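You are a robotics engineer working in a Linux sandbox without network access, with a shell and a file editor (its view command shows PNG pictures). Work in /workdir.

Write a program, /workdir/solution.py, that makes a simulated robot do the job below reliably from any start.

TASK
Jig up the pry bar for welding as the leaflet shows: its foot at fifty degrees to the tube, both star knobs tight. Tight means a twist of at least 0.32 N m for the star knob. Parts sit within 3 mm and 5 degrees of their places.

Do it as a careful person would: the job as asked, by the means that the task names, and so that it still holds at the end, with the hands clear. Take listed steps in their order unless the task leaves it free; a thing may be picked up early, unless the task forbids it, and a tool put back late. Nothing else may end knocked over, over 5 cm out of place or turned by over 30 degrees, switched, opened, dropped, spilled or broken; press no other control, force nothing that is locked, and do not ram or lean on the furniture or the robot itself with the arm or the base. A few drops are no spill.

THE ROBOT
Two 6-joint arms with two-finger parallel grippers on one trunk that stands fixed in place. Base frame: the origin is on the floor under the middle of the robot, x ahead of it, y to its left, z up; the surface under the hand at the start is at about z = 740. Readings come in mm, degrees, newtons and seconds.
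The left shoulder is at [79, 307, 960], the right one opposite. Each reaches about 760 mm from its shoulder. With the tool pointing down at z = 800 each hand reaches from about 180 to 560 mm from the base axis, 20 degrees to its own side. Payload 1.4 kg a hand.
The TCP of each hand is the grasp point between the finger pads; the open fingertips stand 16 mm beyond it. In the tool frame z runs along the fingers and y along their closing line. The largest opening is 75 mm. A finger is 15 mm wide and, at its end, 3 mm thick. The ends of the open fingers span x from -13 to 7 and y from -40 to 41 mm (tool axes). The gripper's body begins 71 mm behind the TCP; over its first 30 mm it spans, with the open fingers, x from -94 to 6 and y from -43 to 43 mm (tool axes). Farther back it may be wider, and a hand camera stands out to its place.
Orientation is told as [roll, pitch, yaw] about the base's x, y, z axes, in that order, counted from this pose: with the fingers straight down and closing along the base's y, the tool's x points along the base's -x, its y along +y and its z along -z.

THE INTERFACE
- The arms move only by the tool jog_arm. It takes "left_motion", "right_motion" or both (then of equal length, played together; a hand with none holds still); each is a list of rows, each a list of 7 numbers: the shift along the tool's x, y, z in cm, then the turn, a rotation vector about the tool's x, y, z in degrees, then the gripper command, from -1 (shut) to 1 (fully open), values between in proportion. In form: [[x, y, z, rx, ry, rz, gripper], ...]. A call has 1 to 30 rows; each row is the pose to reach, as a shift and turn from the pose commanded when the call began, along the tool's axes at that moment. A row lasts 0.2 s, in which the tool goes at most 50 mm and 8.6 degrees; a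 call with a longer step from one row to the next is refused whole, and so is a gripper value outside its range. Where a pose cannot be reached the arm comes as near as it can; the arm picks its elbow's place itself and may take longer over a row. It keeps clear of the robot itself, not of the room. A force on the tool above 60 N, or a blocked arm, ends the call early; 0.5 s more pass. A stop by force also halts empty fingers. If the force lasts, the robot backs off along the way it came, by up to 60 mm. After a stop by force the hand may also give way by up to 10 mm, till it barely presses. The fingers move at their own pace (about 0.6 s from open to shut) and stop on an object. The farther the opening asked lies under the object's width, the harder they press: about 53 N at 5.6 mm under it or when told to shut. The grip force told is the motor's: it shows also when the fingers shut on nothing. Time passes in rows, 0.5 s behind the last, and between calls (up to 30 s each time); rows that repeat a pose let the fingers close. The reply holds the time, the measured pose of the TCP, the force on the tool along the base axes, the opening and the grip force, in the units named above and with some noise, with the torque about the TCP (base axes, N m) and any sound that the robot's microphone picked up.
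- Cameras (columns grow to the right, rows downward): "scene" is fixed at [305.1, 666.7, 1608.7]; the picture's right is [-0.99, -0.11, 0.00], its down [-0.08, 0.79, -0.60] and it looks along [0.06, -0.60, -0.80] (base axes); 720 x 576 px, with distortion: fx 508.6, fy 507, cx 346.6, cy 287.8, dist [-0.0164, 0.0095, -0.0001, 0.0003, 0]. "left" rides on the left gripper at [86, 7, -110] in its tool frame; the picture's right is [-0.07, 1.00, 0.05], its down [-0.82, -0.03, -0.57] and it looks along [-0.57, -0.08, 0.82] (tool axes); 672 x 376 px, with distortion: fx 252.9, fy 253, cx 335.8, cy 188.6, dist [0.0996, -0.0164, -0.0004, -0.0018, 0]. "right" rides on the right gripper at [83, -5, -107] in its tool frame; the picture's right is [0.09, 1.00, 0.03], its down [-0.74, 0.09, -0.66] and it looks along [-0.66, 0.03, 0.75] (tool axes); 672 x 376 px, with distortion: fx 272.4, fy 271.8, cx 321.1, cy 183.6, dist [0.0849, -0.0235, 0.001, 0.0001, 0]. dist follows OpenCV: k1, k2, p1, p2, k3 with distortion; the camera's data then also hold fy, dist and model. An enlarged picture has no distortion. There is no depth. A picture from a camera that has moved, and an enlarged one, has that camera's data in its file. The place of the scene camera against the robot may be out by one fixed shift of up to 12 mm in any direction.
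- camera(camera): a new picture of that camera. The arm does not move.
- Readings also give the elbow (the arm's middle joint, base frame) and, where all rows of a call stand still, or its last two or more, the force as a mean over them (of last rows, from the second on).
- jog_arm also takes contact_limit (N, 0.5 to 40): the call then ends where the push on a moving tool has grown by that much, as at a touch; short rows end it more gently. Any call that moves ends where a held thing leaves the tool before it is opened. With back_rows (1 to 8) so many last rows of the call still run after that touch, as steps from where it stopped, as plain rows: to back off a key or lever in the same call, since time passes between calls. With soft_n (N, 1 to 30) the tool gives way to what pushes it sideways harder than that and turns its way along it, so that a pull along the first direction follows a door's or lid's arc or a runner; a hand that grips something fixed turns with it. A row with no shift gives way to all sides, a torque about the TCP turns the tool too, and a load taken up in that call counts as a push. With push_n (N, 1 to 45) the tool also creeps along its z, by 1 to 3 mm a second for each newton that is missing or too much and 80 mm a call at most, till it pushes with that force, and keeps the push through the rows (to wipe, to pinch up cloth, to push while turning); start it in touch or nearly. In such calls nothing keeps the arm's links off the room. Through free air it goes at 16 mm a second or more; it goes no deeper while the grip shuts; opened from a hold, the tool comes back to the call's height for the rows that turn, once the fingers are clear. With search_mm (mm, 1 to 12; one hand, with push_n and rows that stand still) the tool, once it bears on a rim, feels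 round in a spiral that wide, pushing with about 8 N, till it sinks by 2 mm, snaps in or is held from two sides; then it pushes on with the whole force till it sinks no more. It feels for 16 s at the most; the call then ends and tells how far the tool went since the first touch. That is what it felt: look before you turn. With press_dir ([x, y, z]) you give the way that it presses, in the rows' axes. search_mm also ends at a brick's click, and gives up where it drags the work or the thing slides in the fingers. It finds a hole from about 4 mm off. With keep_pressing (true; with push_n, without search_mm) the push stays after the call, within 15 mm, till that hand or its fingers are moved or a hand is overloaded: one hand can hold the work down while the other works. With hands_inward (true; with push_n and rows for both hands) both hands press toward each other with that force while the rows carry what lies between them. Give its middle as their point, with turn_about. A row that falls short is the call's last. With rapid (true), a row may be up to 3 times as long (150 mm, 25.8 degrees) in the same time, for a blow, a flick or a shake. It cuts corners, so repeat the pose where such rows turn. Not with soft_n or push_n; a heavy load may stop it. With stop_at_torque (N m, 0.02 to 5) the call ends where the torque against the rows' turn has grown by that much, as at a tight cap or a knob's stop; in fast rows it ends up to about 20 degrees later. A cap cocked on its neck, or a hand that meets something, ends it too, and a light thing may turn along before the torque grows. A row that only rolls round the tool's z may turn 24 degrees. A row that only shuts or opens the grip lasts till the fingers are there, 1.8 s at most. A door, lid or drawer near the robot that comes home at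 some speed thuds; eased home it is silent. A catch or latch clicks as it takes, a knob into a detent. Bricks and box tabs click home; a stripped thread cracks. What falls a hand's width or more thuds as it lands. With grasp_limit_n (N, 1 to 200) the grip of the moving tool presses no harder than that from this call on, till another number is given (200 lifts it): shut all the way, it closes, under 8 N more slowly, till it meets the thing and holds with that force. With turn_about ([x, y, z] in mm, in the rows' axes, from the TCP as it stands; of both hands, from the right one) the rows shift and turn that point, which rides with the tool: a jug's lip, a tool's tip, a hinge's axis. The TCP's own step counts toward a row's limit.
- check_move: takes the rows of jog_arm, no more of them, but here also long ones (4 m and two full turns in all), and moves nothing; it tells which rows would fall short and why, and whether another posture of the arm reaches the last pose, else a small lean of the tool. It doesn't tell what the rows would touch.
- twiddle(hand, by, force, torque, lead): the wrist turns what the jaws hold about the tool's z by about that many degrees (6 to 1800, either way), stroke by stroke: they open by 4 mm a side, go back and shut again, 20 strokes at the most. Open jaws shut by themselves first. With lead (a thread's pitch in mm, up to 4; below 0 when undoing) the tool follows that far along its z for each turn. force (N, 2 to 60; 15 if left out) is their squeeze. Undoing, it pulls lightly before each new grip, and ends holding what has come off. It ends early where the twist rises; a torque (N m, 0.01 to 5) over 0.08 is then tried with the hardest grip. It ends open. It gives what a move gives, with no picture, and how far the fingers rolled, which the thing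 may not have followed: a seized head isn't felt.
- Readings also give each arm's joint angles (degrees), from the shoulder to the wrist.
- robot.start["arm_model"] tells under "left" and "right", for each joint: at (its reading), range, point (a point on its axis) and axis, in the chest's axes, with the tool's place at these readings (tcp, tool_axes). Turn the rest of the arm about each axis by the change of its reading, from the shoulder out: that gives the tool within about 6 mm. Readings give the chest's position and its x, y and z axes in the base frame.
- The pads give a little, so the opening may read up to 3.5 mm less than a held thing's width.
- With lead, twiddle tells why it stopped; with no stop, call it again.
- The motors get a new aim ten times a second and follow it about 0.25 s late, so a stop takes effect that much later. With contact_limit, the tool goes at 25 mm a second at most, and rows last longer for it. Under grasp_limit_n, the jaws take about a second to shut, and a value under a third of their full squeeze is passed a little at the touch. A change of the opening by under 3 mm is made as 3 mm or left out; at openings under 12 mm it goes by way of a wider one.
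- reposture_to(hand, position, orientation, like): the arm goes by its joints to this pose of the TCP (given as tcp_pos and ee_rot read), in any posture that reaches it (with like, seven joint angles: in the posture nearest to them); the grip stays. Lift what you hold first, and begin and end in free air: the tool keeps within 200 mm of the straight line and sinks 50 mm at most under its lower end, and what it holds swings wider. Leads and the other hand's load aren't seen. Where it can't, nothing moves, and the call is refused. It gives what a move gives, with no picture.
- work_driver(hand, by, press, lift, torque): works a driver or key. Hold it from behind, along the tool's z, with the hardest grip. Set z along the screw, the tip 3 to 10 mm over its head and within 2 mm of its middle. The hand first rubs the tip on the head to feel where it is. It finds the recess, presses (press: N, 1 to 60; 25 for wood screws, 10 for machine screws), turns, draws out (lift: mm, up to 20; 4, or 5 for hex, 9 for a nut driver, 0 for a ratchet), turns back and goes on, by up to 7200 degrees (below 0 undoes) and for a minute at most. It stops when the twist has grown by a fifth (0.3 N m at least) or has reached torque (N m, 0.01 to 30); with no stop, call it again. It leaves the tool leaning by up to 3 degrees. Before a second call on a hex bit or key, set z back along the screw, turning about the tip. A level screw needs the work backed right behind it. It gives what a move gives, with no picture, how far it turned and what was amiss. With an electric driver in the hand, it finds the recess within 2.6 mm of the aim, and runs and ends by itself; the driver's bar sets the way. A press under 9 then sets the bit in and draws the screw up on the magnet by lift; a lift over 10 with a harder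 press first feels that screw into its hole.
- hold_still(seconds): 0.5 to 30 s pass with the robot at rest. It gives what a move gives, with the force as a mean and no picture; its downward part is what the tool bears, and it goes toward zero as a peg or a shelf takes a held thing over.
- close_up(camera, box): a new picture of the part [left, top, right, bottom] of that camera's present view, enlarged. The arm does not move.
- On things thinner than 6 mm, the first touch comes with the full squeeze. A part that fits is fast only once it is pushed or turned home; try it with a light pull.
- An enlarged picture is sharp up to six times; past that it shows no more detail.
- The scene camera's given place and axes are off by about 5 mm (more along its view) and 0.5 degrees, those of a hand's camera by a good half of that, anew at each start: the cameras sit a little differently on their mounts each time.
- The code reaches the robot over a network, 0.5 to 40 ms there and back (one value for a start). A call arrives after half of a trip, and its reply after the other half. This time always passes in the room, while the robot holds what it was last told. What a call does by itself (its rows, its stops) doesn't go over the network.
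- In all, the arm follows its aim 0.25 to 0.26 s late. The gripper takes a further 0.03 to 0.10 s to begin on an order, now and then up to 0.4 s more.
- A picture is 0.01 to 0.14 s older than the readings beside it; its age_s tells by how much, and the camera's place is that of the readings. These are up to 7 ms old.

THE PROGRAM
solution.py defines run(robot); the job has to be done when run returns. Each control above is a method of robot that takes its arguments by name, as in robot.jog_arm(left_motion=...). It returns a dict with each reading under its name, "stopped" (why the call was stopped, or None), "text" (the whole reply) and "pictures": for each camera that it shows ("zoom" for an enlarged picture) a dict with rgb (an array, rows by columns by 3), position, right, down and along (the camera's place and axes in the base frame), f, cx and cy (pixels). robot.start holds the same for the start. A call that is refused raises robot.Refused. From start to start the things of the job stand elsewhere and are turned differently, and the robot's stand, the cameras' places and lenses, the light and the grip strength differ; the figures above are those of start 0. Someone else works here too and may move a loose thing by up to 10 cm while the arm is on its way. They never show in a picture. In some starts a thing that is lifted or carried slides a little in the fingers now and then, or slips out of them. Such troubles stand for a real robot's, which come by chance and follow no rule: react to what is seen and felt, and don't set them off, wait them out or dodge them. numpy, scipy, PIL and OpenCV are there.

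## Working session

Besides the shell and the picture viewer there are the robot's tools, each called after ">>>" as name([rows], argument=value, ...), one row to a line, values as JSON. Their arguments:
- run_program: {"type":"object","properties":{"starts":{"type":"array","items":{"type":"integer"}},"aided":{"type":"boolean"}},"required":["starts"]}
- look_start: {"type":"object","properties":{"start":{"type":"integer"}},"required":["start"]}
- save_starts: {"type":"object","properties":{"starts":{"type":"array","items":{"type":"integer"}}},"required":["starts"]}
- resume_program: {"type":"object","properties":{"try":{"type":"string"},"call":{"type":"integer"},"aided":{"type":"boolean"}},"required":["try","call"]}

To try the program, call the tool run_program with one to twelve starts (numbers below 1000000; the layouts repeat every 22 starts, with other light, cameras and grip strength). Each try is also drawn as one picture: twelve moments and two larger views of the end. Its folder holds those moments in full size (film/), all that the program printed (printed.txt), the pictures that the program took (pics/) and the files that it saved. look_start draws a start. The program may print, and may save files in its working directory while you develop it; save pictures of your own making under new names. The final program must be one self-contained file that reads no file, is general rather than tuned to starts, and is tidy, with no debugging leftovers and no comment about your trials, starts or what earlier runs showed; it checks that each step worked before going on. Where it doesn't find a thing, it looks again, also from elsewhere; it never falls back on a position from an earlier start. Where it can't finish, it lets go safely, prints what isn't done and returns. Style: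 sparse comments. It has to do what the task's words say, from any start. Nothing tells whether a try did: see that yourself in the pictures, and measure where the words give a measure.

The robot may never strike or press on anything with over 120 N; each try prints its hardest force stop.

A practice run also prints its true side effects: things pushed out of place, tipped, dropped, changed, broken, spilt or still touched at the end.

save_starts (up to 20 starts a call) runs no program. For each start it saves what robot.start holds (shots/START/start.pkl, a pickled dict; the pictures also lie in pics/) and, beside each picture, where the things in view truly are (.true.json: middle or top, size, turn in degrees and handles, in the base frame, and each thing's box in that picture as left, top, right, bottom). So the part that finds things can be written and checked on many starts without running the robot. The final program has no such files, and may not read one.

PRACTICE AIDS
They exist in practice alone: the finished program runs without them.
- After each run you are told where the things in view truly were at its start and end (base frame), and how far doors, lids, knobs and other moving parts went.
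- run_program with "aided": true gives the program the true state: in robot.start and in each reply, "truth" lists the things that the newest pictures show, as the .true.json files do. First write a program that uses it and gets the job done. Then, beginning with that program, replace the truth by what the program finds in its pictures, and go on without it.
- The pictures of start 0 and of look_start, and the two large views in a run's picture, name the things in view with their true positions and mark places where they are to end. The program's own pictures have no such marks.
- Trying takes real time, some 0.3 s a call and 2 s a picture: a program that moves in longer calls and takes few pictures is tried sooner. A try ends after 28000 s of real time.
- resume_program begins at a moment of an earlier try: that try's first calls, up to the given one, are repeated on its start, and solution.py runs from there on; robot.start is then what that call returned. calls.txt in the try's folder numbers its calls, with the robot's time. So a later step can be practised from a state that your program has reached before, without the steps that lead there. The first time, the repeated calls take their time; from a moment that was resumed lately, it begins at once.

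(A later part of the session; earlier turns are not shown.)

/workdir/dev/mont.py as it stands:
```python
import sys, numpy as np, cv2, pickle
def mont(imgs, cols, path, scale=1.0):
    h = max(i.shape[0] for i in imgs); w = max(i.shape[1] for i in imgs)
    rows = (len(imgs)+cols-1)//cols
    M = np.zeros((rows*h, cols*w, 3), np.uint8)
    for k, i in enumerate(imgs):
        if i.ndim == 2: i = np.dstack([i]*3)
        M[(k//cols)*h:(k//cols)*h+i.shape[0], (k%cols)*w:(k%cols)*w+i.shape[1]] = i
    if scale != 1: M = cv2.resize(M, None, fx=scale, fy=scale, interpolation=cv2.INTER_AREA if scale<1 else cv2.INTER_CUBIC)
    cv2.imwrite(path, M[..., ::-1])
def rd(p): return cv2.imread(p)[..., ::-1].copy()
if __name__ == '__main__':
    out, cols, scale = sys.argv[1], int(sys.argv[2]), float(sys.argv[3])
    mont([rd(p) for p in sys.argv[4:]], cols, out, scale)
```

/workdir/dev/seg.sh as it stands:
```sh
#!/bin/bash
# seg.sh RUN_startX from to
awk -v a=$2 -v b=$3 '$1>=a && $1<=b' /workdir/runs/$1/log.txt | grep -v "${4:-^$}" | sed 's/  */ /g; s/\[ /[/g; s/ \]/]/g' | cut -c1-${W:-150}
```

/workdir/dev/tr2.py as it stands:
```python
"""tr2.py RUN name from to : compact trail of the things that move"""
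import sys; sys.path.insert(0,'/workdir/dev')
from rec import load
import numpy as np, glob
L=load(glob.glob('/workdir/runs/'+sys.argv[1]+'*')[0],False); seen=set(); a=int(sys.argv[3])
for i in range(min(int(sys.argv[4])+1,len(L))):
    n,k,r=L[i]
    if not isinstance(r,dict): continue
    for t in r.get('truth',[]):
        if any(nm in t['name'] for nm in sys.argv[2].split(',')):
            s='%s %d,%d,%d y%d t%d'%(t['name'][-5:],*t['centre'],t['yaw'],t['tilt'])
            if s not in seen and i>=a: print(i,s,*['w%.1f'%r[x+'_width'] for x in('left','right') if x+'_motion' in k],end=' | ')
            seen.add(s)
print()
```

```bash
cd /workdir && cat src/i_job.py
```

```text
# ----------------------------------------------------------------- the job

Place = collections.namedtuple("Place", "kind spot height yaw", defaults=(0, 0))
KNOB_SEAT, KNOB_START = 45, 52
SUPPORTS = [Place("chill", CHILL_HOLE)] + [Place("saddle", hole) for hole in SADDLE_HOLES]
PINS, BLOCK = [Place("pin", hole) for hole in PIN_HOLES], Place("block", BLOCK_HOLES[0])
TUBE, SLEEVE, FOOT = Place("tube", CHILL_HOLE, 15), Place("sleeve", CHILL_HOLE, 15), Place("foot", (86.6, -74.4), 0, 50)
STRAPS, KNOBS = [Place("strap", stud) for stud in STUDS], [Place("knob", stud, KNOB_START) for stud in STUDS]
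STEPS = [SUPPORTS, PINS, [BLOCK], [TUBE], [SLEEVE], [FOOT], STRAPS, KNOBS]
HELD_DOWN_BY = {**dict.fromkeys(SUPPORTS, [TUBE]), TUBE: STRAPS, **{strap: [knob] for strap, knob in zip(STRAPS, KNOBS)}}
TOLERANCE = np.array([3.0, 5.0])
# The sleeve goes along with the tube, so that mainly its height tells whether it sits.
SLEEVE_WEIGHTS = np.array([0.4, 0.4, 1])
SETBACKS = (Trouble, ValueError, IndexError, cv2.error)


class Job:
    def __init__(self, robot):
        self.room = Room(robot)
        self.filled, self.tight, self.awkward = {}, set(), collections.Counter()
        self.hands, self.planners = None, {}

    def get_ready(self):
        room = self.room
        if not room.plate:
            room.find_plate()
        room.rescale(np.mean(room.learn_arms()))
        self.set_up()
        self.take_stock()

    def set_up(self):
        self.hands = Hands(self.room)
        self.planners = {kind: Planner(self.room, kind) for kind in KIT}

    def holder(self):
        return next((arm for arm in self.room.arms if arm.load), None)

    def loose_parts(self):
        return [part for part in self.room.parts if part not in self.room.seated]

    def recheck(self, parts, views):
        """Keeps those of the parts that the pictures still show."""
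        room = self.room
        for part in parts:
            again = match(room, part.kind, part.shape, part.T[None], views, room.standing(part))
            part.T = again.T
            if again.merit < 0.62:
                room.parts.remove(part)

    def search_bench(self):
        """Looks over the whole bench for the boards and the parts; returns guesses for those still missing."""
        room = self.room
        views = room.survey(AREA, room.likely_spots(300), 8, (220, 340))
        del room.fixtures[2:]
        board = Search(room, views).board([jig_board_shape(room.plate.scale)], 0.45)
        room.recalibrate(views, [room.plate] + [board] * bool(board))
        Search(room, views).board([bar_board_shape(stretch) for stretch in (0.95, 1, 1.06)], 0.34)
        self.recheck(self.loose_parts(), views)
        return Search(room, views).parts(0.7)

    def take_stock(self):
        for guess in sorted(self.search_bench(), key=MERIT, reverse=True):
            if guess.merit > 0.4 and guess.kind in missing_kinds(self.room):
                self.look_round(guess.centre, 30 + guess.shape.radius / 2)

    def look_round(self, centre, radius):
        """Looks closely at a patch of the bench, for the parts that are missing."""
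        views, area = self.room.survey_patch(centre, radius, 3 + (radius > 100))
        self.recheck([part for part in self.loose_parts() if norm((part.centre - centre)[:2]) < radius], views)
        Search(self.room, views, area).parts(0.68)

    def goals(self, place):
        goal = self.room.plate.at(*place[1:])
        if place == SLEEVE and TUBE in self.filled:
            goal[:2, 3] = self.filled[TUBE].T[:2, 3]
        return goal @ (ROUND if place.kind == "knob" else self.planners[place.kind].symmetry)

    def misfit(self, part, place):
        """How far a part is from its place, in mm and degrees."""
        goals, weights = self.goals(place), SLEEVE_WEIGHTS if part.kind == "sleeve" else 1
        distance = norm((apply(goals, [part.shape.centre]) - part.centre) * weights)
        angle = angle_between(goals[:, :3, 2], part.T[:3, 2]) if len(goals) > 2 else gap(goals, part.T)[1]
        return distance.min(), angle.min()

    def covered(self, place):
        return any(other in self.filled for other in HELD_DOWN_BY.get(place, ()))

    def sits(self, part, place):
        """Asks for a margin as long as the part can still be set anew."""
        return np.max(self.misfit(part, place) / TOLERANCE) < (1 if self.covered(place) else 0.75)

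    def verify(self, part, place, arm=None):
        """Measures whether a part sits in its place: from where the arm is, and in doubt from more sides."""
        room, hands = self.room, self.hands
        with contextlib.suppress(Lost):
            if arm and hands.look_at(part, arm, SET_IN, 0.3 if hands.sight_jig(arm) else 2) and self.sits(part, place):
                return True
        spots = apply(part.T, part.shape.filling[0][:20])
        room.clear_view(spots)
        hands.follow_jig()
        views, arm = hands.pictures([None], part, 20), room.nearest_arm(part.centre)
        for _ in room.tour(arm, spots, 3, (150, 260), room.bench + 85, np.tile(0.3 * np.eye(3), (len(spots), 1, 1))):
            if hands.sight_jig(arm):
                views += hands.pictures([arm], part, 20)
        hands.locate(part, views, (4, 10), 0.3)
        return self.sits(part, place)

    def accept(self, part, place):
        """Counts a part as seated, and from now on as a landmark of the jig."""
        goals = self.goals(place)
        goal = goals[gap(goals, part.T)[1].argmin()]
        part.T = levelled(part, goal)
        if part.kind in ("chill", "saddle", "pin", "block", "knob"):
            part.T[:3, 3] = goal[:3, 3]
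        self.filled[place] = part
        self.room.seated = list(self.filled.values())

    def vacate(self, place):
        self.filled.pop(place)
        self.tight.discard(place)
        self.room.seated = list(self.filled.values())

    def plan(self, part, goals):
        """The best way to bring a part to one of these poses, or None."""
        room, planner, holder = self.room, self.planners[part.kind], self.holder()
        obstacles = room.standing(part) + TRUNK
        via = TIP_FIRST[::2] if part.kind == "foot" else ()
        ends = {arm: planner.holds(arm, goals, obstacles, True, None, via) for arm in room.arms}
        if holder:
            held = Hold(0.0, inv(holder.grip), holder.width + 1, part.T)
            ends[holder] += planner.holds(holder, goals, obstacles, True, held, via)
            return planner.route({holder: [held]}, ends)
        starts = {arm: planner.holds(arm, part.T @ planner.symmetry, obstacles, False) for arm in room.arms}
        route = planner.route(starts, ends)
        if route and route.legs[0][1].cost < 9:
            return route
        return planner.route({arm: starts[arm] + planner.skew_holds(arm, part, obstacles) for arm in room.arms}, ends)

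    def take(self, part, goals, route):
        """Gets the part into a hand that can bring it to one of the goals; returns that hand and that goal."""
        if not self.holder():
            arm, hold = route.legs[0]
            self.planners[part.kind].tire_of(hold.grip)
            self.hands.pick(arm, part, hold, DEPTH[part.kind] + 15)
        for _ in range(6):
            route = self.plan(part, goals)
            if not route:
                break
            if len(route.legs) == 1:
                return self.holder(), route.pose
            _, hold = route.legs[1]
            self.hands.hand_over(self.holder(), hold.grip, hold.width, route.pose)
        self.put_aside()
        raise Trouble(f"the {part.kind} cannot be brought to its place as it is held")

    def resting_places(self, part, rests):
        """Poses in which the part lies by itself on a board."""
        room, poses = self.room, [np.zeros((0, 4, 4))]
        R = rot(room.rng.uniform(0, 360, (400, 1)) * Z) @ np.array(rests)[room.rng.integers(len(rests), size=400), :3, :3]
        for board in room.fixtures[2:]:
            spots = apply(board.T, at_height(room.rng.uniform((-130, -75), (130, 75), (len(R), 2))))
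            tried = pose(spots - R @ part.shape.centre, R)
            tried[:, 2, 3] = board.body.high[0, 2] - (R[:, 2] @ part.shape.corners.T).min(1)
            others = room.standing(part, board) + Body(board.body.solids[1:])
            poses.append(tried[others.distance(apply(tried, part.shape.skin[::3])).min(1) > 15][:60])
        return np.concatenate(poses)

    def put_aside(self):
        """Lays down what a hand holds: on a firm face if the grip allows, else as it is held."""
        arm = self.holder()
        part, obstacles = arm.load, self.room.standing() + TRUNK
        held = Hold(0.0, inv(arm.grip), arm.width + 1, part.T)
        firm = [T for T, tilt in part.shape.rests if tilt > 12]
        hanging = [pose(R=rot(angle * Y)) @ arm.grip for angle in (180, 160)]
        for rests in (firm, [T for T, _ in part.shape.rests], hanging):
            holds = self.planners[part.kind].holds(arm, self.resting_places(part, rests), obstacles, True, held)
            if holds:
                return self.hands.set_down(arm, holds[0].pose)
        raise Trouble(f"there is no place to lay the {part.kind} down")

    def loosen(self, part):
        """Deals with a part for which no way is found: looks at it more closely, and then draws it nearer."""
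        arm = self.room.nearest_arm(part.centre)
        self.awkward[part] += 1
        if self.awkward[part] % 3 == 2 and norm((part.centre - arm.base)[:2]) > 600:
            self.hands.drag(arm, part)
        elif self.awkward[part] % 3 != 1:
            return self.take_stock()
        self.look_round(part.centre, 70 + part.shape.radius / 2)

    def fit_one(self, places):
        """Fills one of these places."""
        room, hands, holder = self.room, self.hands, self.holder()
        parts = [holder.load] if holder else self.loose_parts()
        pairs = [(part, place) for place in places for part in parts if part.kind == place.kind]
        options = [(route, part, place) for part, place in pairs if (route := self.plan(part, self.goals(place)))]
        if not options:
            self.put_aside() if holder else self.loosen(pairs[0][0]) if pairs else self.take_stock()
            raise Trouble(f"no {places[0].kind} " + ("can be brought to its place" if pairs else "is to be seen"))
        route, part, place = min(options, key=lambda option: option[0].cost)
        sliding = part.kind in SLIDING
        if sliding and not holder and (self.misfit(part, place)[0] < 12 or self.covered(place)):
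            (arm, hold), goal = route.legs[0], self.goals(place)[0]
            hands.pick(arm, part, hold, 0)
            if not self.covered(place):
                hands.aim(arm, goal, 0)
                hands.lower(arm, goal, wiggles=2)
        else:
            arm, goal = self.take(part, self.goals(place), route)
            hands.seat(arm, goal @ pose(1.5 * X * (part.kind == "tube")))
        hands.true_up(arm, goal) if sliding else hands.let_go(arm)
        if not self.verify(part, place, arm):
            raise Trouble("the {} sits {:.1f} mm and {:.1f} degrees off".format(part.kind, *self.misfit(part, place)))
        self.accept(part, place)
        self.planners[part.kind].refresh()

    def tighten(self, place):
        knob, seat = self.filled[place], place._replace(height=KNOB_SEAT)
        self.room.seated.remove(knob)
        try:
            arm = self.hands.screw(knob, self.goals(seat)[0])
            self.hands.look_at(knob, arm, np.diag([1, 1, 0.05, 1, 1, 0.003]))
            if not self.verify(knob, seat, arm):
                raise Trouble("the knob binds before it is down on its strap")
            self.accept(knob, seat)
            self.filled[place] = self.filled.pop(seat)
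            self.tight.add(place)
        finally:
            self.room.seated = list(self.filled.values())

    def review(self):
        """Looks whether all that was seated still sits in its place."""
        room, views = self.room, self.hands.follow_jig()
        for place, part in list(self.filled.items()):
            fit = max((Fit([part], views, room.standing(part), FLAT, reaches) for reaches in ((2, 1), (8, 4, 2, 1))),
                      key=SUPPORT)
            seen = Thing(part.kind, part.shape, fit.T)
            if part.kind != "knob" and fit.expected.sum() > 0.4 * part.shape.aspects[3].mean():
                if fit.support < 0.35 or norm(seen.centre - part.centre) > (1.8 if self.sits(seen, place) else 0.9):
                    self.vacate(place)
                    if any(self.verify(part, place) for _ in range(3 if self.covered(place) else 1)):
                        self.accept(part, place)

    def recover(self, trouble, count):
        lost = isinstance(trouble, Lost) and trouble.part in self.loose_parts()
        if self.holder() and (lost or count % 3 == 0):
            self.put_aside()
        if lost:
            self.room.parts.remove(trouble.part)
            self.look_round(trouble.part.centre, 100 + trouble.part.shape.radius / 2)

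    def advance(self):
        """Does the next thing that the leaflet asks for; tells whether there was one."""
        if not self.hands:
            self.get_ready()
        if not self.holder():
            self.review()
        for step in STEPS:
            places = [place for place in step if place not in self.filled]
            if any(self.covered(place) and (place != TUBE or self.tight) for place in places):
                return False
            if places:
                self.fit_one(places)
                return True
        for place in KNOBS:
            if place not in self.tight:
                self.tighten(place)
                return True
        return False

    def work(self):
        pending, setbacks = [], collections.Counter()
        while max(setbacks.values(), default=0) < 10:
            try:
                if pending:
                    self.recover(*pending.pop())
                if not self.advance():
                    return
            except (*SETBACKS, self.room.robot.Refused) as trouble:
                print(f"Setback: {trouble}.")
                stage = len(self.filled) + len(self.tight)
                setbacks[stage] += 1
                pending = [(trouble.with_traceback(None), setbacks[stage])]

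    def leave(self):
        """Empties the hands and takes them clear of the work."""
        for _ in range(3):
            with contextlib.suppress(Trouble):
                if self.holder():
                    self.put_aside()
        for arm in list(self.room.berths) * 2:
            with contextlib.suppress(Trouble):
                self.room.park(arm)

    def undone(self):
        empty = [f"a {place.kind} is not in its place" for step in STEPS for place in step if place not in self.filled]
        return empty + ["a knob is not tight" for place in KNOBS if place not in self.tight]


def run(robot):
    job = Job(robot)
    job.work()
    job.leave()
    print("Not done: " + "; ".join(job.undone()) + "." if job.undone() else "The pry bar is jigged up.")
```

```bash
cd /workdir && dev/seg.sh 038_start64 640 722 | cut -c1-190 | head -150
```

```text
 642 744 lowered 14.0/-3.9 10.3/-4.1 7.0/-4.0 3.2/-4.3 0.3/-4.5 [0.1 -0.3 0.7] [0.6, -0.2, -3.9]
 643 744 jig l 0.85 735 [-0.1 -0.1 -0.2] [-0. 0.1 0.]
 646 747 jig l 0.84 609 [-0.3 0.1 0.3] [0. -0.3 0.1]
 653 754 lowered 12.6/-3.6 9.5/-3.2 5.6/-3.7 2.2/-3.5 1.2/-3.7 [-0. -0.1 1.2] [-0.1, 0.4, -3.8]
 658 759 lowered 10.7/-3.7 7.8/-2.8 3.3/-3.5 0.8/-2.4 0.6/-1.1 [-0.7 -0.4 1.8] [-1.3, -1.0, 1.8]
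 658 759 true up
 660 759 jig l 0.84 628 [0.6 1.1 -0.2] [-0.2 0.6 0.]
 662 759 see foot l 0.88 [0.9 0.9] d [-1.5 0.7 -0.] [-0.1 0.2 0.1] sc 2.4 S E[0.5 0.1 1.] t0/0
 677 773 jig l 0.77 586 [-0.3 0.4 -0.7] [-0.7 0.4 0.2]
 679 773 see foot l 0.86 [0.9 0.9] d [-3.5 0.1 -0.2] [-0.1 -0.1 -0.3] sc 3.4 S E[1.4 0.5 1.] t0/0
 694 787 jig l 0.62 460 [0.4 1.1 -0.7] [-0.8 0.5 0.1]
 696 787 see foot l 0.84 [0.8 0.9] d [-3.6 -0. -0.2] [-0.2 0. -0.] sc 3.0 S E[1.6 0.9 1.] t0/0
 708 800 > l stops so far: 1, the hardest at 70 N | stopped in row 2 (left hand): the force on the tool passed its limit at 70 N (the readings are fro
 709 800 > l stops so far: 1, the hardest at 70 N
 710 803 > l stops so far: 1, the hardest at 70 N
 711 803 jig l 0.68 712 [-1.7 -1.9 2.4] [2.2 -1.1 -0.2]
 713 803 see foot l 0.79 [0.8 0.8] d [-0. -0.1 -0.] [0.9 -0. 2.8] sc 0.8 S E[0. -0.1 1.] t2/0
 714 804 > l stops so far: 1, the hardest at 70 N
 715 806 > l stops so far: 1, the hardest at 70 N
 716 806 jig l 0.70 842 [1. -1. -0.5] [-0.5 0.1 -0.3]
 718 806 see foot l 0.85 [0.9 0.8] d [-0.1 -0.3 -0.2] [1.1 0.6 0.3] sc 2.7 S E[0.2 -0.5 1.1] t3/0
 718 806 misfit foot 0.7 mm 3.3 deg [-0. 0.7 0.1] E[0.2 -0.5 1.1] t3/0
 719 806 MISFIT pin 3.8 mm 0.0 deg [-3.7 0.7 0.] E[-1.4 1.1 -0.4] t0/6
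 720 812 > l stops so far: 1, the hardest at 70 N
```

```bash
cd /workdir && cat src/d_arm.py
```

```text
# -------------------------------------------------------------------- arms

class Trouble(Exception):
    """A step did not go as planned."""


class Lost(Trouble):
    def __init__(self, part):
        super().__init__(f"the {part.kind} is not where it was")
        self.part = part


OPEN = 75.0
# How far the joints' zeros, the arm's foot, the camera's mount, the sag, the tool and the plate's size may be off.
ERROR_SPREAD = np.r_[0.5, 0.6, 0.7, 3, 1.5, 2, 13, 13, 10, 0.35, 0.5, 0.6, 3, 3, 3, 0.3, 0.3, 0.3,
                     0.1, 0.1, 0.3, 0.2, 1, 2.3, 2.5, 1]
SAG = np.array([0.17, 0.15, 0.62, 0.48])
TRUNK_LEAN = -0.9 * Y
JOINT_PLAY = 0.09


class Arm:
    """One arm: its readings, its moves, and a model of where its hand truly is."""

    def __init__(self, robot, side):
        self.robot, self.side, self.sign = robot, side, 1 if side == "left" else -1
        self.base = np.round(robot.start["chest position"]) + (60, 300 * self.sign, 0)
        self.read(robot.start)
        self.aim, self.opening = self.q, OPEN
        picture = robot.start["pictures"][side]
        self.given_mount = inv(forward(self.base, self.q)) @ camera_pose(picture)
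        self.lens = View(picture, np.eye(4), None)
        self.error, self.fix = np.zeros(len(ERROR_SPREAD)), np.eye(4)
        self.sightings, self.mount_fit = [], None
        self.partner, self.load, self.grip = None, None, None
        self.housing = apply(self.given_mount, box((-12, 12), (-12, 12), (-26, 0)))
        self.fittings = MOTOR + Body.of(self.housing, rod((-16, 0, -121), self.housing.mean(0), 6))
        fingers, rest = Body(jaws(OPEN).solids[:-1]).skin(18), (PALM + self.fittings).skin(18)
        self.fitting_points, self.outline = self.fittings.skin(11), np.vstack([fingers, rest])
        self.jaw_travel = np.vstack([np.sign(fingers) * Y / 2, 0 * rest])
        rays = at_height(np.stack(np.meshgrid(np.linspace(-1.05, 1.05, 43), np.linspace(-0.55, 0.55, 23)), -1), 1)
        hidden = jaws(OPEN).hides(apply(self.given_mount, 300 * rays.reshape(-1, 3)), self.given_mount[:3, 3], -4)
        self.window = np.float32(~hidden).reshape(rays.shape[:2])

    def read(self, reply):
        R = Rotation.from_euler("xyz", reply[self.side + "_ee_rot"], degrees=True).as_matrix()
        self.q = inverse(self.base, pose(reply[self.side + "_tcp_pos"], R @ np.diag([-1, 1, -1])))[0]
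        self.width = reply[self.side + "_width"]
        self.reply = reply

    def read_picture(self, picture):
        """A picture tells the arm's posture afresh."""
        self.q = inverse(self.base, camera_pose(picture) @ inv(self.given_mount))[0]

    def foot(self, error):
        return self.fix @ pose(self.base + error[6:9], rot(TRUNK_LEAN + error[9:12]))

    @staticmethod
    def flex(q, error):
        """By how much the joints truly stand off their readings."""
        lift, elbow, pitch = np.moveaxis(np.radians(np.cumsum(q[..., 1:4], -1)), -1, 0)
        swing, none = np.radians(q[..., 4]), 0 * lift
        hand = np.sin(pitch) * np.cos(swing)
        fore = np.sin(elbow - np.radians(FOREARM_BEND)) + 0.3 * hand - 1
        levers = np.stack([none, 1.5 * np.sin(lift) + fore, fore, hand, np.cos(pitch) * np.sin(swing), none], -1)
        drift = nudge(q, error[22:25] + (4.19 * error[3], -0.77 * error[5], -0.77 * error[3]))
        drift /= np.maximum(np.abs(drift).max(-1, keepdims=True) / 8.6, 1)
        return error[:6] + levers * np.r_[0, SAG + error[18:22], 0] + drift

    def frames(self, q, error=None):
        error = self.error if error is None else error
        return self.foot(error) @ np.array(link_frames(0 * X, q + self.flex(q, error)))

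    def tool_at(self, q, error=None):
        return self.frames(q, error)[-1]

    @property
    def tool(self):
        return self.tool_at(self.q)

    def mount(self, error=None):
        error = self.error if error is None else error
        return shifted(turned(self.given_mount, error[15:18], self.given_mount[:3, 3]), error[12:15])

    def joints(self, T, rounds=6):
        """The joint readings that truly bring the tool to these poses, and their margin to the joints' ends."""
        true, margin = inverse(0 * X, inv(self.foot(self.error)) @ T)
        q = true
        for _ in range(rounds):
            q = true - self.flex(q, self.error)
        straight = (np.minimum(q, true)[..., 2] - FOREARM_BEND - 10) / 2
        ends = np.minimum(q - LOW, HIGH - q).min(-1)
        return q, np.min([ends - 6 * (ends < 1), straight, margin + 1], 0)

    def body(self, q=None, fittings=True):
        frames = self.frames(self.q if q is None else q)
        hand = (jaws(self.width) + (self.fittings if fittings else Body())).moved(frames[-1])
        return sum((link.moved(frame) for link, frame in zip(LINKS, frames)), hand)

    def cargo(self):
        return self.load.shape.body.moved(self.tool @ self.grip) if self.load else Body()

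    def note(self, view, fit):
        """Keeps where a picture of a known thing shows the hand's camera to have been."""
        nudged = self.tool_at(view.q + JOINT_PLAY * np.eye(6)) @ inv(self.tool_at(view.q))
        play = np.c_[apply(nudged, [fit.centre])[:, 0] - fit.centre, rotvec(nudged)]
        whiten = np.linalg.inv(np.linalg.cholesky(fit.covariance + play.T @ play))
        self.sightings.append((view.q, inv(view.T) @ fit.motion, fit.centre, whiten))

    def note_fingers(self, views):
        """Finds the camera's place on the hand from where it sees the open fingers."""
        for view in views:
            view.T, view.robot_body = self.given_mount, Body()
        fingers = Thing("finger", finger_shape(OPEN), np.eye(4))
        fit = Fit([fingers], views, spread=(6, 0.3), reaches=(9, 5, 2.5, 1))
        fit.covariance += np.diag(np.repeat((0.3, 0.3), 3) ** 2)
        self.mount_fit = fit if fit.support > 0.35 else None

    def calibrate(self, origin, size_spread=1e-5):
        """Fits the model to all sightings; returns by what factor the plate is larger than assumed."""
        q, seen, centres, whiten = (np.array(column) for column in zip(*self.sightings))
        self.fix = np.eye(4)

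        def misses(x):
            error = x * ERROR_SPREAD
            cameras = self.tool_at(q, error) @ self.mount(error)
            cameras[:, :3, 3] = origin + (cameras[:, :3, 3] - origin) / (1 + error[-1] * size_spread)
            motion = cameras @ seen
            table = (whiten @ np.c_[apply(motion, centres[:, None])[:, 0] - centres, rotvec(motion)][..., None])[..., 0]
            if self.mount_fit:
                fit = self.mount_fit
                motion = self.mount(error) @ inv(self.given_mount) @ fit.motion
                miss = np.r_[apply(motion, fit.centre) - fit.centre, rotvec(motion)]
                table = np.vstack([table, np.linalg.solve(np.linalg.cholesky(fit.covariance), miss)])
            return table

        x = np.zeros(len(ERROR_SPREAD))
        for tolerance in (1e7, 1e4, 500, 60, 25, 25):
            table = misses(x)
            weight = np.repeat(1 / (1 + (table ** 2).sum(1) / tolerance), 6)
            J = np.stack([(misses(x + step) - table).ravel() / 1e-3 for step in 1e-3 * np.eye(len(x))], 1)
            x = x - np.linalg.solve(J.T @ (J * weight[:, None]) + np.eye(len(x)), J.T @ (weight * table.ravel()) + x)
        self.error = x * ERROR_SPREAD
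        return 1 + self.error[-1] * size_spread

    def eased(self, path):
        """The waypoints, with the tool leaned as little as keeps the joints off their ends."""
        tools = self.tool_at(path)
        if self.joints(tools, 3)[1].min() > 0:
            return path
        turns = np.multiply.outer(np.outer(np.arange(0, 7, 0.5), (1, -1)).ravel(), rot(path[:, :1] * Z) @ Y)
        q, margin = self.joints(turned(tools, turns, tools[:, :3, 3]))
        best = (np.minimum(margin, -0.5) - norm(turns) / 10).argmax(0)
        return np.clip(path + q[best, np.arange(len(path))] - q[0], LOW - 1, HIGH + 1)

    def play(self, path, **options):
        steps = inv(forward(self.base, self.aim)) @ forward(self.base, path)
        motion = np.c_[steps[:, :3, 3] / 10, rotvec(steps), np.full(len(path), 2 * self.opening / OPEN - 1)]
        try:
            reply = self.robot.jog_arm(**{self.side + "_motion": motion.tolist()}, **options)
            for arm in (self, self.partner):
                arm.read(reply)
            stopped = reply["stopped"] or "out of reach" * ("out of reach" in reply["text"])
            self.aim = self.q if stopped else path[-1]
            if stopped and not reply["stopped"]:
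                position, orientation, like = (reply[self.side + key] for key in ("_tcp_pos", "_ee_rot", "_joint angles"))
                self.robot.reposture_to(hand=self.side, position=position, orientation=orientation, like=like)
        except self.robot.Refused as refusal:
            raise Trouble(f"a move of the {self.side} arm was refused: {refusal}") from None
        return stopped

    def send(self, path, **options):
        """Plays joint waypoints, one a row; returns why the arm stopped early, if it did."""
        path = self.eased(np.reshape(path, (-1, 6)))
        for rows in np.array_split(path, -(-len(path) // 30)):
            if stopped := self.play(rows, **options):
                break
        if stopped and self.load:
            self.play([self.aim] * 4)
        if self.load and self.width < 2.5:
            raise Lost(self.unload())
        return stopped

    def unload(self):
        part, self.load = self.load, None
        part.T = self.tool @ self.grip
        return part

    def rows(self, corners, step=45.0, turn=8.0):
        """Waypoints through the corners of a joint path that start and end gently."""
        fine = np.concatenate([np.linspace(a, b, 30) for a, b in zip([self.aim] + list(corners), corners)])
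        tools = forward(self.base, fine)
        distance, angle = gap(tools[:-1], tools[1:])
        clock = np.r_[0, np.cumsum(np.maximum(distance / step, angle / turn) + 1e-9)]
        count = int(np.ceil(clock[-1] + 0.99))
        pace = np.r_[0.5, np.ones(count - 2), 0.5] if count > 1 else np.ones(1)
        times = np.cumsum(pace) / pace.sum() * clock[-1]
        return np.stack([np.interp(times, clock, column) for column in fine.T], 1)

    def move(self, corners, **options):
        stopped = self.send(self.rows(corners, *((30, 6) if self.load else ())), **options)
        if stopped:
            raise Trouble(f"the {self.side} arm was stopped: {stopped}")

    def line(self, T, step=12.0, **options):
        """Moves the tool straight to a pose, as far as the arm reaches; returns why it stopped early, if it did."""
        distance, angle = gap(self.tool, T)
        q, margin = self.joints(blend(self.tool, T, np.linspace(0, 1, int(max(distance / step, angle / 5)) + 2)))
        return self.send(q[1:max(np.cumprod(margin > min(margin[0] - 1, -2)).sum(), 2)], **options)

    def reach(self, T, tolerance=3.0):
        """Moves the tool straight to a pose and makes up for the joints' lag, but does not push on if held up."""
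        stopped, last_miss = self.line(T), np.inf if self.load else 12
        for attempt in range(5):
            miss, turn = (T - self.tool)[:3, 3], rotvec(T @ inv(self.tool))
            if stopped or not tolerance + 0.7 * attempt < norm(miss) < max(6, 0.8 * last_miss):
                break
            last_miss, share = norm(miss), min(0.9, 8 / norm(miss))
            stopped = self.shift(share * miss, unit(turn) * min(share * norm(turn), 2.5), T[:3, 3])
        if stopped:
            raise Trouble(f"the {self.side} arm was stopped: {stopped}")

    def displaced(self, shift, turn, about):
        """The arm's aim changed by small steps, wherever the tool has got to."""
        aim = self.tool_at(self.aim)
        return self.aim + self.joints(shifted(turned(aim, turn, about), shift))[0] - self.joints(aim)[0]

    def shift(self, shift, turn=0 * X, about=0 * X):
        return self.send(self.rows([self.displaced(shift, turn, about)], 8))

    def open(self, opening):
        self.opening = min(opening, OPEN)
        self.send(self.aim)
```

```bash
cd /workdir && python3 dev/tr2.py 038_start64 'foot,handle,pin,tube,plate,block' 600 722 2>&1 | cut -c1-230 | head -60; ls runs/038_start64/o | awk -F_ '$1>=655 && $1<=722' | head -40; grep -n "PIN_HOLES\|BLOCK_HOLES\|SADDLE_HOLES\|CHILL_HOLE\|^STUDS\|TIP_FIRST =" src/b_shapes.py src/g_plan.py | head
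```

```text
616  foot 455,448,768 y17 t2 w17.1 | 617  foot 461,450,809 y17 t2 w17.1 | 620  foot 384,301,839 y-130 t5 w17.1 | 624  foot 391,305,829 y-131 t8 w17.1 | 628  foot 392,305,827 y-131 t8 w17.1 | 630  foot 392,308,826 y-131 t8 w17.1 | 
0660_jig.jpg
0662_foot.jpg
0677_jig.jpg
0679_foot.jpg
0694_jig.jpg
0696_foot.jpg
0711_jig.jpg
0713_foot.jpg
0716_jig.jpg
0718_foot.jpg
src/b_shapes.py:225:PIN_HOLES = [(-182.8, -48), (87.7, -89.2), (154.45, -33.9)]
src/b_shapes.py:226:SADDLE_HOLES = [(-125, -48), (-35, -48)]
src/b_shapes.py:227:CHILL_HOLE = (30, -48)
src/b_shapes.py:228:BLOCK_HOLES = [(86, 4), (120, 16)]
src/b_shapes.py:231:STUDS = [(-125, -6), (-35, -6)]
src/b_shapes.py:232:HOLES = at_height(PIN_HOLES + SADDLE_HOLES + [CHILL_HOLE] + BLOCK_HOLES + SPARE_HOLES + HEEL_HOLES)
src/b_shapes.py:241:    rings = [(c, 12.2) for c in PIN_HOLES] + [(CHILL_HOLE, 11.7)] + [(c, 10.7) for c in BLOCK_HOLES]
src/g_plan.py:32:TIP_FIRST = pose([(-18, -2.5, 36), (-8, 0.2, 36), (2.5, -0.8, 36)], rot(8 * Y))
```

```bash
cd /workdir && cat dev/tr2.py && python3 dev/tr2.py 038_start64 'foot,handle,pin' 650 722 2>&1 | tr '|' '\n' | cut -c1-230 | head -60
```

```text
"""tr2.py RUN name from to : compact trail of the things that move"""
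import sys; sys.path.insert(0,'/workdir/dev')
from rec import load
import numpy as np, glob
L=load(glob.glob('/workdir/runs/'+sys.argv[1]+'*')[0],False); seen=set(); a=int(sys.argv[3])
for i in range(min(int(sys.argv[4])+1,len(L))):
    n,k,r=L[i]
    if not isinstance(r,dict): continue
    for t in r.get('truth',[]):
        if any(nm in t['name'] for nm in sys.argv[2].split(',')):
            s='%s %d,%d,%d y%d t%d'%(t['name'][-5:],*t['centre'],t['yaw'],t['tilt'])
            if s not in seen and i>=a: print(i,s,*['w%.1f'%r[x+'_width'] for x in('left','right') if x+'_motion' in k],end=' | ')
            seen.add(s)
print()
650 p pin 366,294,769 y-16 t2 w17.1 
 650  foot 380,289,804 y-130 t8 w17.1 
 651  foot 380,289,801 y-130 t8 w17.1 
 652  foot 380,289,797 y-130 t8 w17.1 
 653  foot 380,289,796 y-130 t8 w17.1 
 654  foot 381,290,792 y-130 t6 w17.1 
 655 p pin 366,294,769 y-16 t0 w17.1 
 655  foot 381,290,790 y-130 t4 w17.1 
 656  foot 382,290,785 y-130 t2 w17.1 
 657  foot 382,291,783 y-130 t1 w17.1 
 659  foot 382,290,781 y-130 t0 w27.2 
 663 p pin 366,293,769 y-15 t0 w18.4 
 663  tube 544,306,784 y179 t0 w18.4 
 667  foot 383,290,781 y-130 t0 w18.4 
 672 p pin 701,305,769 y46 t1 w18.4 
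 672  foot 383,291,781 y-130 t0 w18.4 
 676  tube 544,307,784 y179 t0 w26.4 
 680 p pin 702,305,770 y46 t6 w18.8 
 680  tube 546,307,784 y179 t0 w18.8 
 682  foot 383,291,781 y-130 t1 w18.8 
 690 p pin 702,305,770 y47 t6 w18.8 
 697 p pin 703,305,770 y47 t6 w18.8 
 697  foot 383,291,781 y-128 t0 w18.8 
 698 p pin 703,305,770 y48 t6 w18.8 
 704  foot 383,292,781 y-128 t1 w18.8 
 705 p pin 366,294,769 y-14 t1 w19.0 
 705 p pin 702,305,770 y48 t6 w19.0 
 705  foot 383,292,782 y-129 t5 w19.0 
 706 p pin 366,294,770 y-14 t5 w19.0 
 706 p pin 433,348,769 y-120 t3 w19.0 
 706 p pin 703,305,770 y48 t7 w19.0 
 706  tube 546,308,785 y178 t2 w19.0 
 706  foot 383,294,783 y-130 t8 w19.0 
 707 p pin 366,295,770 y-13 t6 w19.0 
 707 p pin 434,349,770 y-120 t7 w19.0 
 707 p pin 702,305,770 y49 t6 w19.0 
 707  foot 383,295,785 y-130 t11 w19.0 
 708 p pin 366,295,770 y-12 t7 w19.2 
 708 p pin 703,305,770 y49 t6 w19.2 
 708  tube 546,305,784 y-179 t0 w19.2 
 708  foot 385,296,786 y-134 t14 w19.2 
 710 p pin 367,293,769 y-12 t0 w27.2 
 710  foot 385,292,781 y-133 t0 w27.2 
 
```

```bash
cd /workdir && python3 dev/mont.py /tmp/m.png 1 0.8 runs/038_start64/o/0662_foot.jpg runs/038_start64/o/0679_foot.jpg runs/038_start64/o/0696_foot.jpg && echo ok
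```

```text
ok
```

View /tmp/m.png

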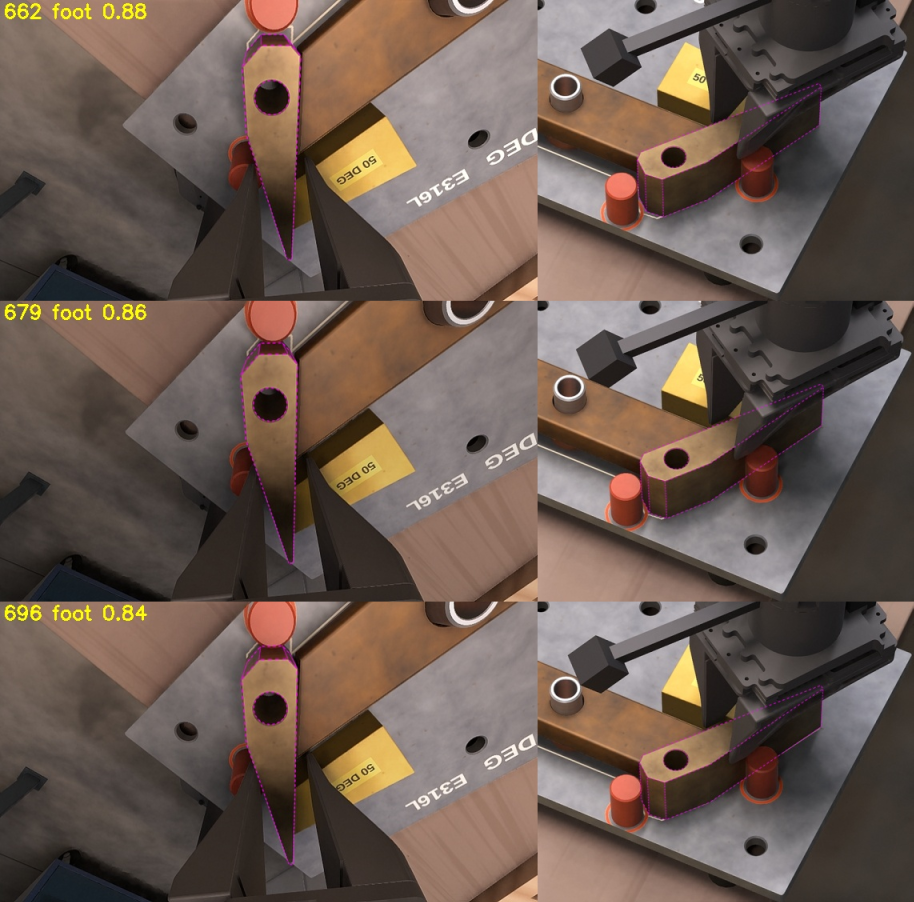

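```bash
cd /workdir && sed -n 120,262p src/b_shapes.py
```

```text
    return [np.array(column) for column in zip(*rows)]


def loop(outline):
    return np.vstack([outline, outline[:1]])


def spread_on_sphere(count):
    z, a = np.linspace(-1, 1, 2 * count + 1)[1::2], np.arange(count) * np.pi * (3 - 5 ** 0.5)
    return np.c_[np.sqrt(1 - z * z) * np.cos(a), np.sqrt(1 - z * z) * np.sin(a), z]


LOOKS = spread_on_sphere(200)


class Shape:
    """A thing's solids, and the edges by which a camera knows it."""

    def __init__(self, painted, plain=(), holes=(), scale=1.0, step=2.5, smooth=0.9):
        painted, plain = [c * scale for c in painted], [c * scale for c in plain]
        self.paint = Body.of(*painted)
        self.body = self.paint + Body.of(*plain)
        self.corners = np.vstack([c for c, _ in self.body.solids])
        self.centre = (self.paint.low.min(0) + self.paint.high.max(0)) / 2
        self.radius = norm(self.corners - self.centre).max()
        self.mouths = [rim.mean(0) * scale for rim, _ in holes]
        edges = []
        for k, cloud in enumerate(painted + plain):
            hull = ConvexHull(cloud)
            normals = hull.equations[:, :3]
            for (i, corner), j in np.ndenumerate(hull.neighbors):
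                if i < j and normals[i] @ normals[j] < 0.9999:
                    ends = cloud[np.delete(hull.simplices[i], corner)]
                    edges += [(*row, normals[i], normals[j], k < len(painted)) for row in zip(*along(ends, step))]
        P, D, _, N, _, _ = (np.array(column) for column in zip(*edges))
        probes = circle(0.2, 144)[1::2] @ np.stack([N, np.cross(D, N)], 1) + P[:, None]
        buried = (self.body.distance(probes, 1) < 0).sum(1)
        edges = [e for e, count in zip(edges, buried) if count not in (36, 72)]
        for rim, facing in holes:
            edges += [(*row, facing, facing, True) for row in zip(*along(loop(rim * scale), step))]
        self.points, self.tangents, self.lengths, self.left, self.right, self.tinted = (
            np.array(column) for column in zip(*edges))
        fold = (self.left * self.right).sum(1)
        self.rounded = (fold > smooth) & (fold < 0.9999)

    def skin(self):
        return self.body.skin(max(4.0, self.radius / 18))

    def filling(self):
        """Points inside the painted solids, and points just outside them."""
        cloud = np.random.default_rng(0).uniform(self.corners.min(0) - 8, self.corners.max(0) + 8, (20000, 3))
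        depth = self.paint.distance(cloud, 10)
        return cloud[depth < -1], cloud[(depth > 3) & (depth < 7)]

    def aspects(self):
        """For each way of looking: some edge points, their directions, the outward ways, and the edges' length."""
        table = []
        for way in LOOKS:
            i, outward = self.visible(self.centre + (300 + 2 * self.radius) * way)
            lengths = np.cumsum(self.lengths[i] * norm(np.cross(self.tangents[i], way)))
            k = np.searchsorted(lengths, (np.arange(48) + 0.5) / 48 * lengths[-1])
            table.append((self.points[i[k]], self.tangents[i[k]], outward[k] * self.tinted[i[k], None], lengths[-1]))
        return [np.float32(column) for column in zip(*table)]

    def signature(self, poses):
        """Numbers, in mm, that are alike for poses in which the thing looks alike."""
        mean = np.average(self.points, 0, self.lengths)
        spread = np.cov(self.points.T, aweights=self.lengths)
        skew = ((self.points - mean) * (norm(self.points - mean) ** 2 * self.lengths)[:, None]).sum(0)
        skew *= 10 / max(norm(skew), 50 * self.lengths.sum())
        R = poses[:, :3, :3]
        axes = (R @ spread @ np.swapaxes(R, 1, 2)).reshape(-1, 9) / np.sqrt(spread.trace())
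        return np.c_[apply(poses, [self.centre])[:, 0], R @ skew, 1.5 * axes]

    def rests(self):
        """The poses in which the thing can lie on a level top at the origin, and the tilt that each survives."""
        weight = self.filling[0].mean(0)
        planes = np.unique(ConvexHull(self.corners).equations.round(5), axis=0)
        heights = -(planes[:, :3] @ weight + planes[:, 3])
        cosines = planes[:, :3] @ planes[:, :3].T
        room = (heights - heights[:, None] * cosines) / np.sqrt(np.maximum(1 - cosines ** 2, 1e-9))
        tilts = np.degrees(np.arctan2(np.where(cosines > 0.9999, 99, room).min(1), heights))
        return [(pose(Z * height, rot(align(plane[:3], -Z))) @ pose(-weight), tilt)
                for plane, height, tilt in zip(planes, heights, tilts) if tilt > 0]

    def visible(self, eye):
        """The edge points seen from the eye, and for those on the outline the outward direction."""
        ray = eye - self.points
        left, right = (self.left * ray).sum(1) > 0, (self.right * ray).sum(1) > 0
        i = np.flatnonzero((left != right) | (left & ~self.rounded))
        i = i[~self.body.hides(self.points[i], eye)]
        outward = unit(np.cross(self.tangents[i], ray[i]))
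        outward *= np.sign((outward * (self.left[i] + self.right[i])).sum(1, keepdims=True))
        outline = left[i] != right[i]
        beyond = self.points[i] + outward - unit(ray[i]) * 2 * self.radius
        outline[outline] = ~self.paint.hides(beyond[outline], eye)
        return i, outward * outline[:, None]


# The jig at its drawn size, in mm. The origin is the middle of the plate's top, the lettering at +y.
PLATE_TOP, STUD_TOP = 26.5, 58.0
PIN_HOLES = [(-182.8, -48), (87.7, -89.2), (154.45, -33.9)]
SADDLE_HOLES = [(-125, -48), (-35, -48)]
CHILL_HOLE = (30, -48)
BLOCK_HOLES = [(86, 4), (120, 16)]
SPARE_HOLES = [(-175, 60), (30, 60), (170, -75)]
HEEL_HOLES = [(-125, 30), (-35, 30)]
STUDS = [(-125, -6), (-35, -6)]
HOLES = at_height(PIN_HOLES + SADDLE_HOLES + [CHILL_HOLE] + BLOCK_HOLES + SPARE_HOLES + HEEL_HOLES)

SQUARE = np.array([(-1.0, -1), (1, -1), (1, 1), (-1, 1)])
BLOCK_OUTLINE = np.array([(-12.0, -16), (51.8, -16), (78.2, 15.4), (-12, 25)])
FOOT_OUTLINE = np.array([(4.0, 0), (0, -4), (0, -16), (8, -24), (38, -24), (125.8, -2.9), (125.8, 0)])


def plate_marks():
    """Points, directions and widths of the lines painted on the plate."""
    rings = [(c, 12.2) for c in PIN_HOLES] + [(CHILL_HOLE, 11.7)] + [(c, 10.7) for c in BLOCK_HOLES]
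    lines = [(loop(circle(r / np.cos(np.pi / 20), 20, c)), 2.0) for c, r in rings]
    lines += [([(121, -28), (-172, -28), (-172, -68), (88, -68)], 1.2), ([(87.7, -73), (166.7, 21.2)], 1.2),
              ([(168, 17.6), (129.6, -59.7), (109.8, -83.6), (100, -84.3)], 1.2)]
    lines += [([(x, 76.5), (x, 88)], 2.3) for x in (-138.4, -127.4, -101.7, -78.7, -53.6, -1.1, 10.5, 47, 84.3)]
    lines += [([(x, y), (x + 6, y)], 1.9) for x in (12.3, 48.8) for y in (77.6, 82.4, 86.9)]
    sampled = [along(at_height(path), 3.5) for path, _ in lines]
    P, D = np.vstack([s[0] for s in sampled]), np.vstack([s[1] for s in sampled])
    widths = np.concatenate([np.full(len(s[0]), width) for s, (_, width) in zip(sampled, lines)])
    on_plate = P[:, 1] > -98
    return P[on_plate], D[on_plate], widths[on_plate]


MARK_POINTS, MARK_TANGENTS, MARK_WIDTHS = plate_marks()


def plate_shape(scale):
    studs = [prism(circle(4, 16, c), 0, STUD_TOP) for c in STUDS]
    return Shape([box((-200, 200), (-100, 100), (-PLATE_TOP, 0))], studs, scale=scale, step=8)


def part_shapes(scale):
```

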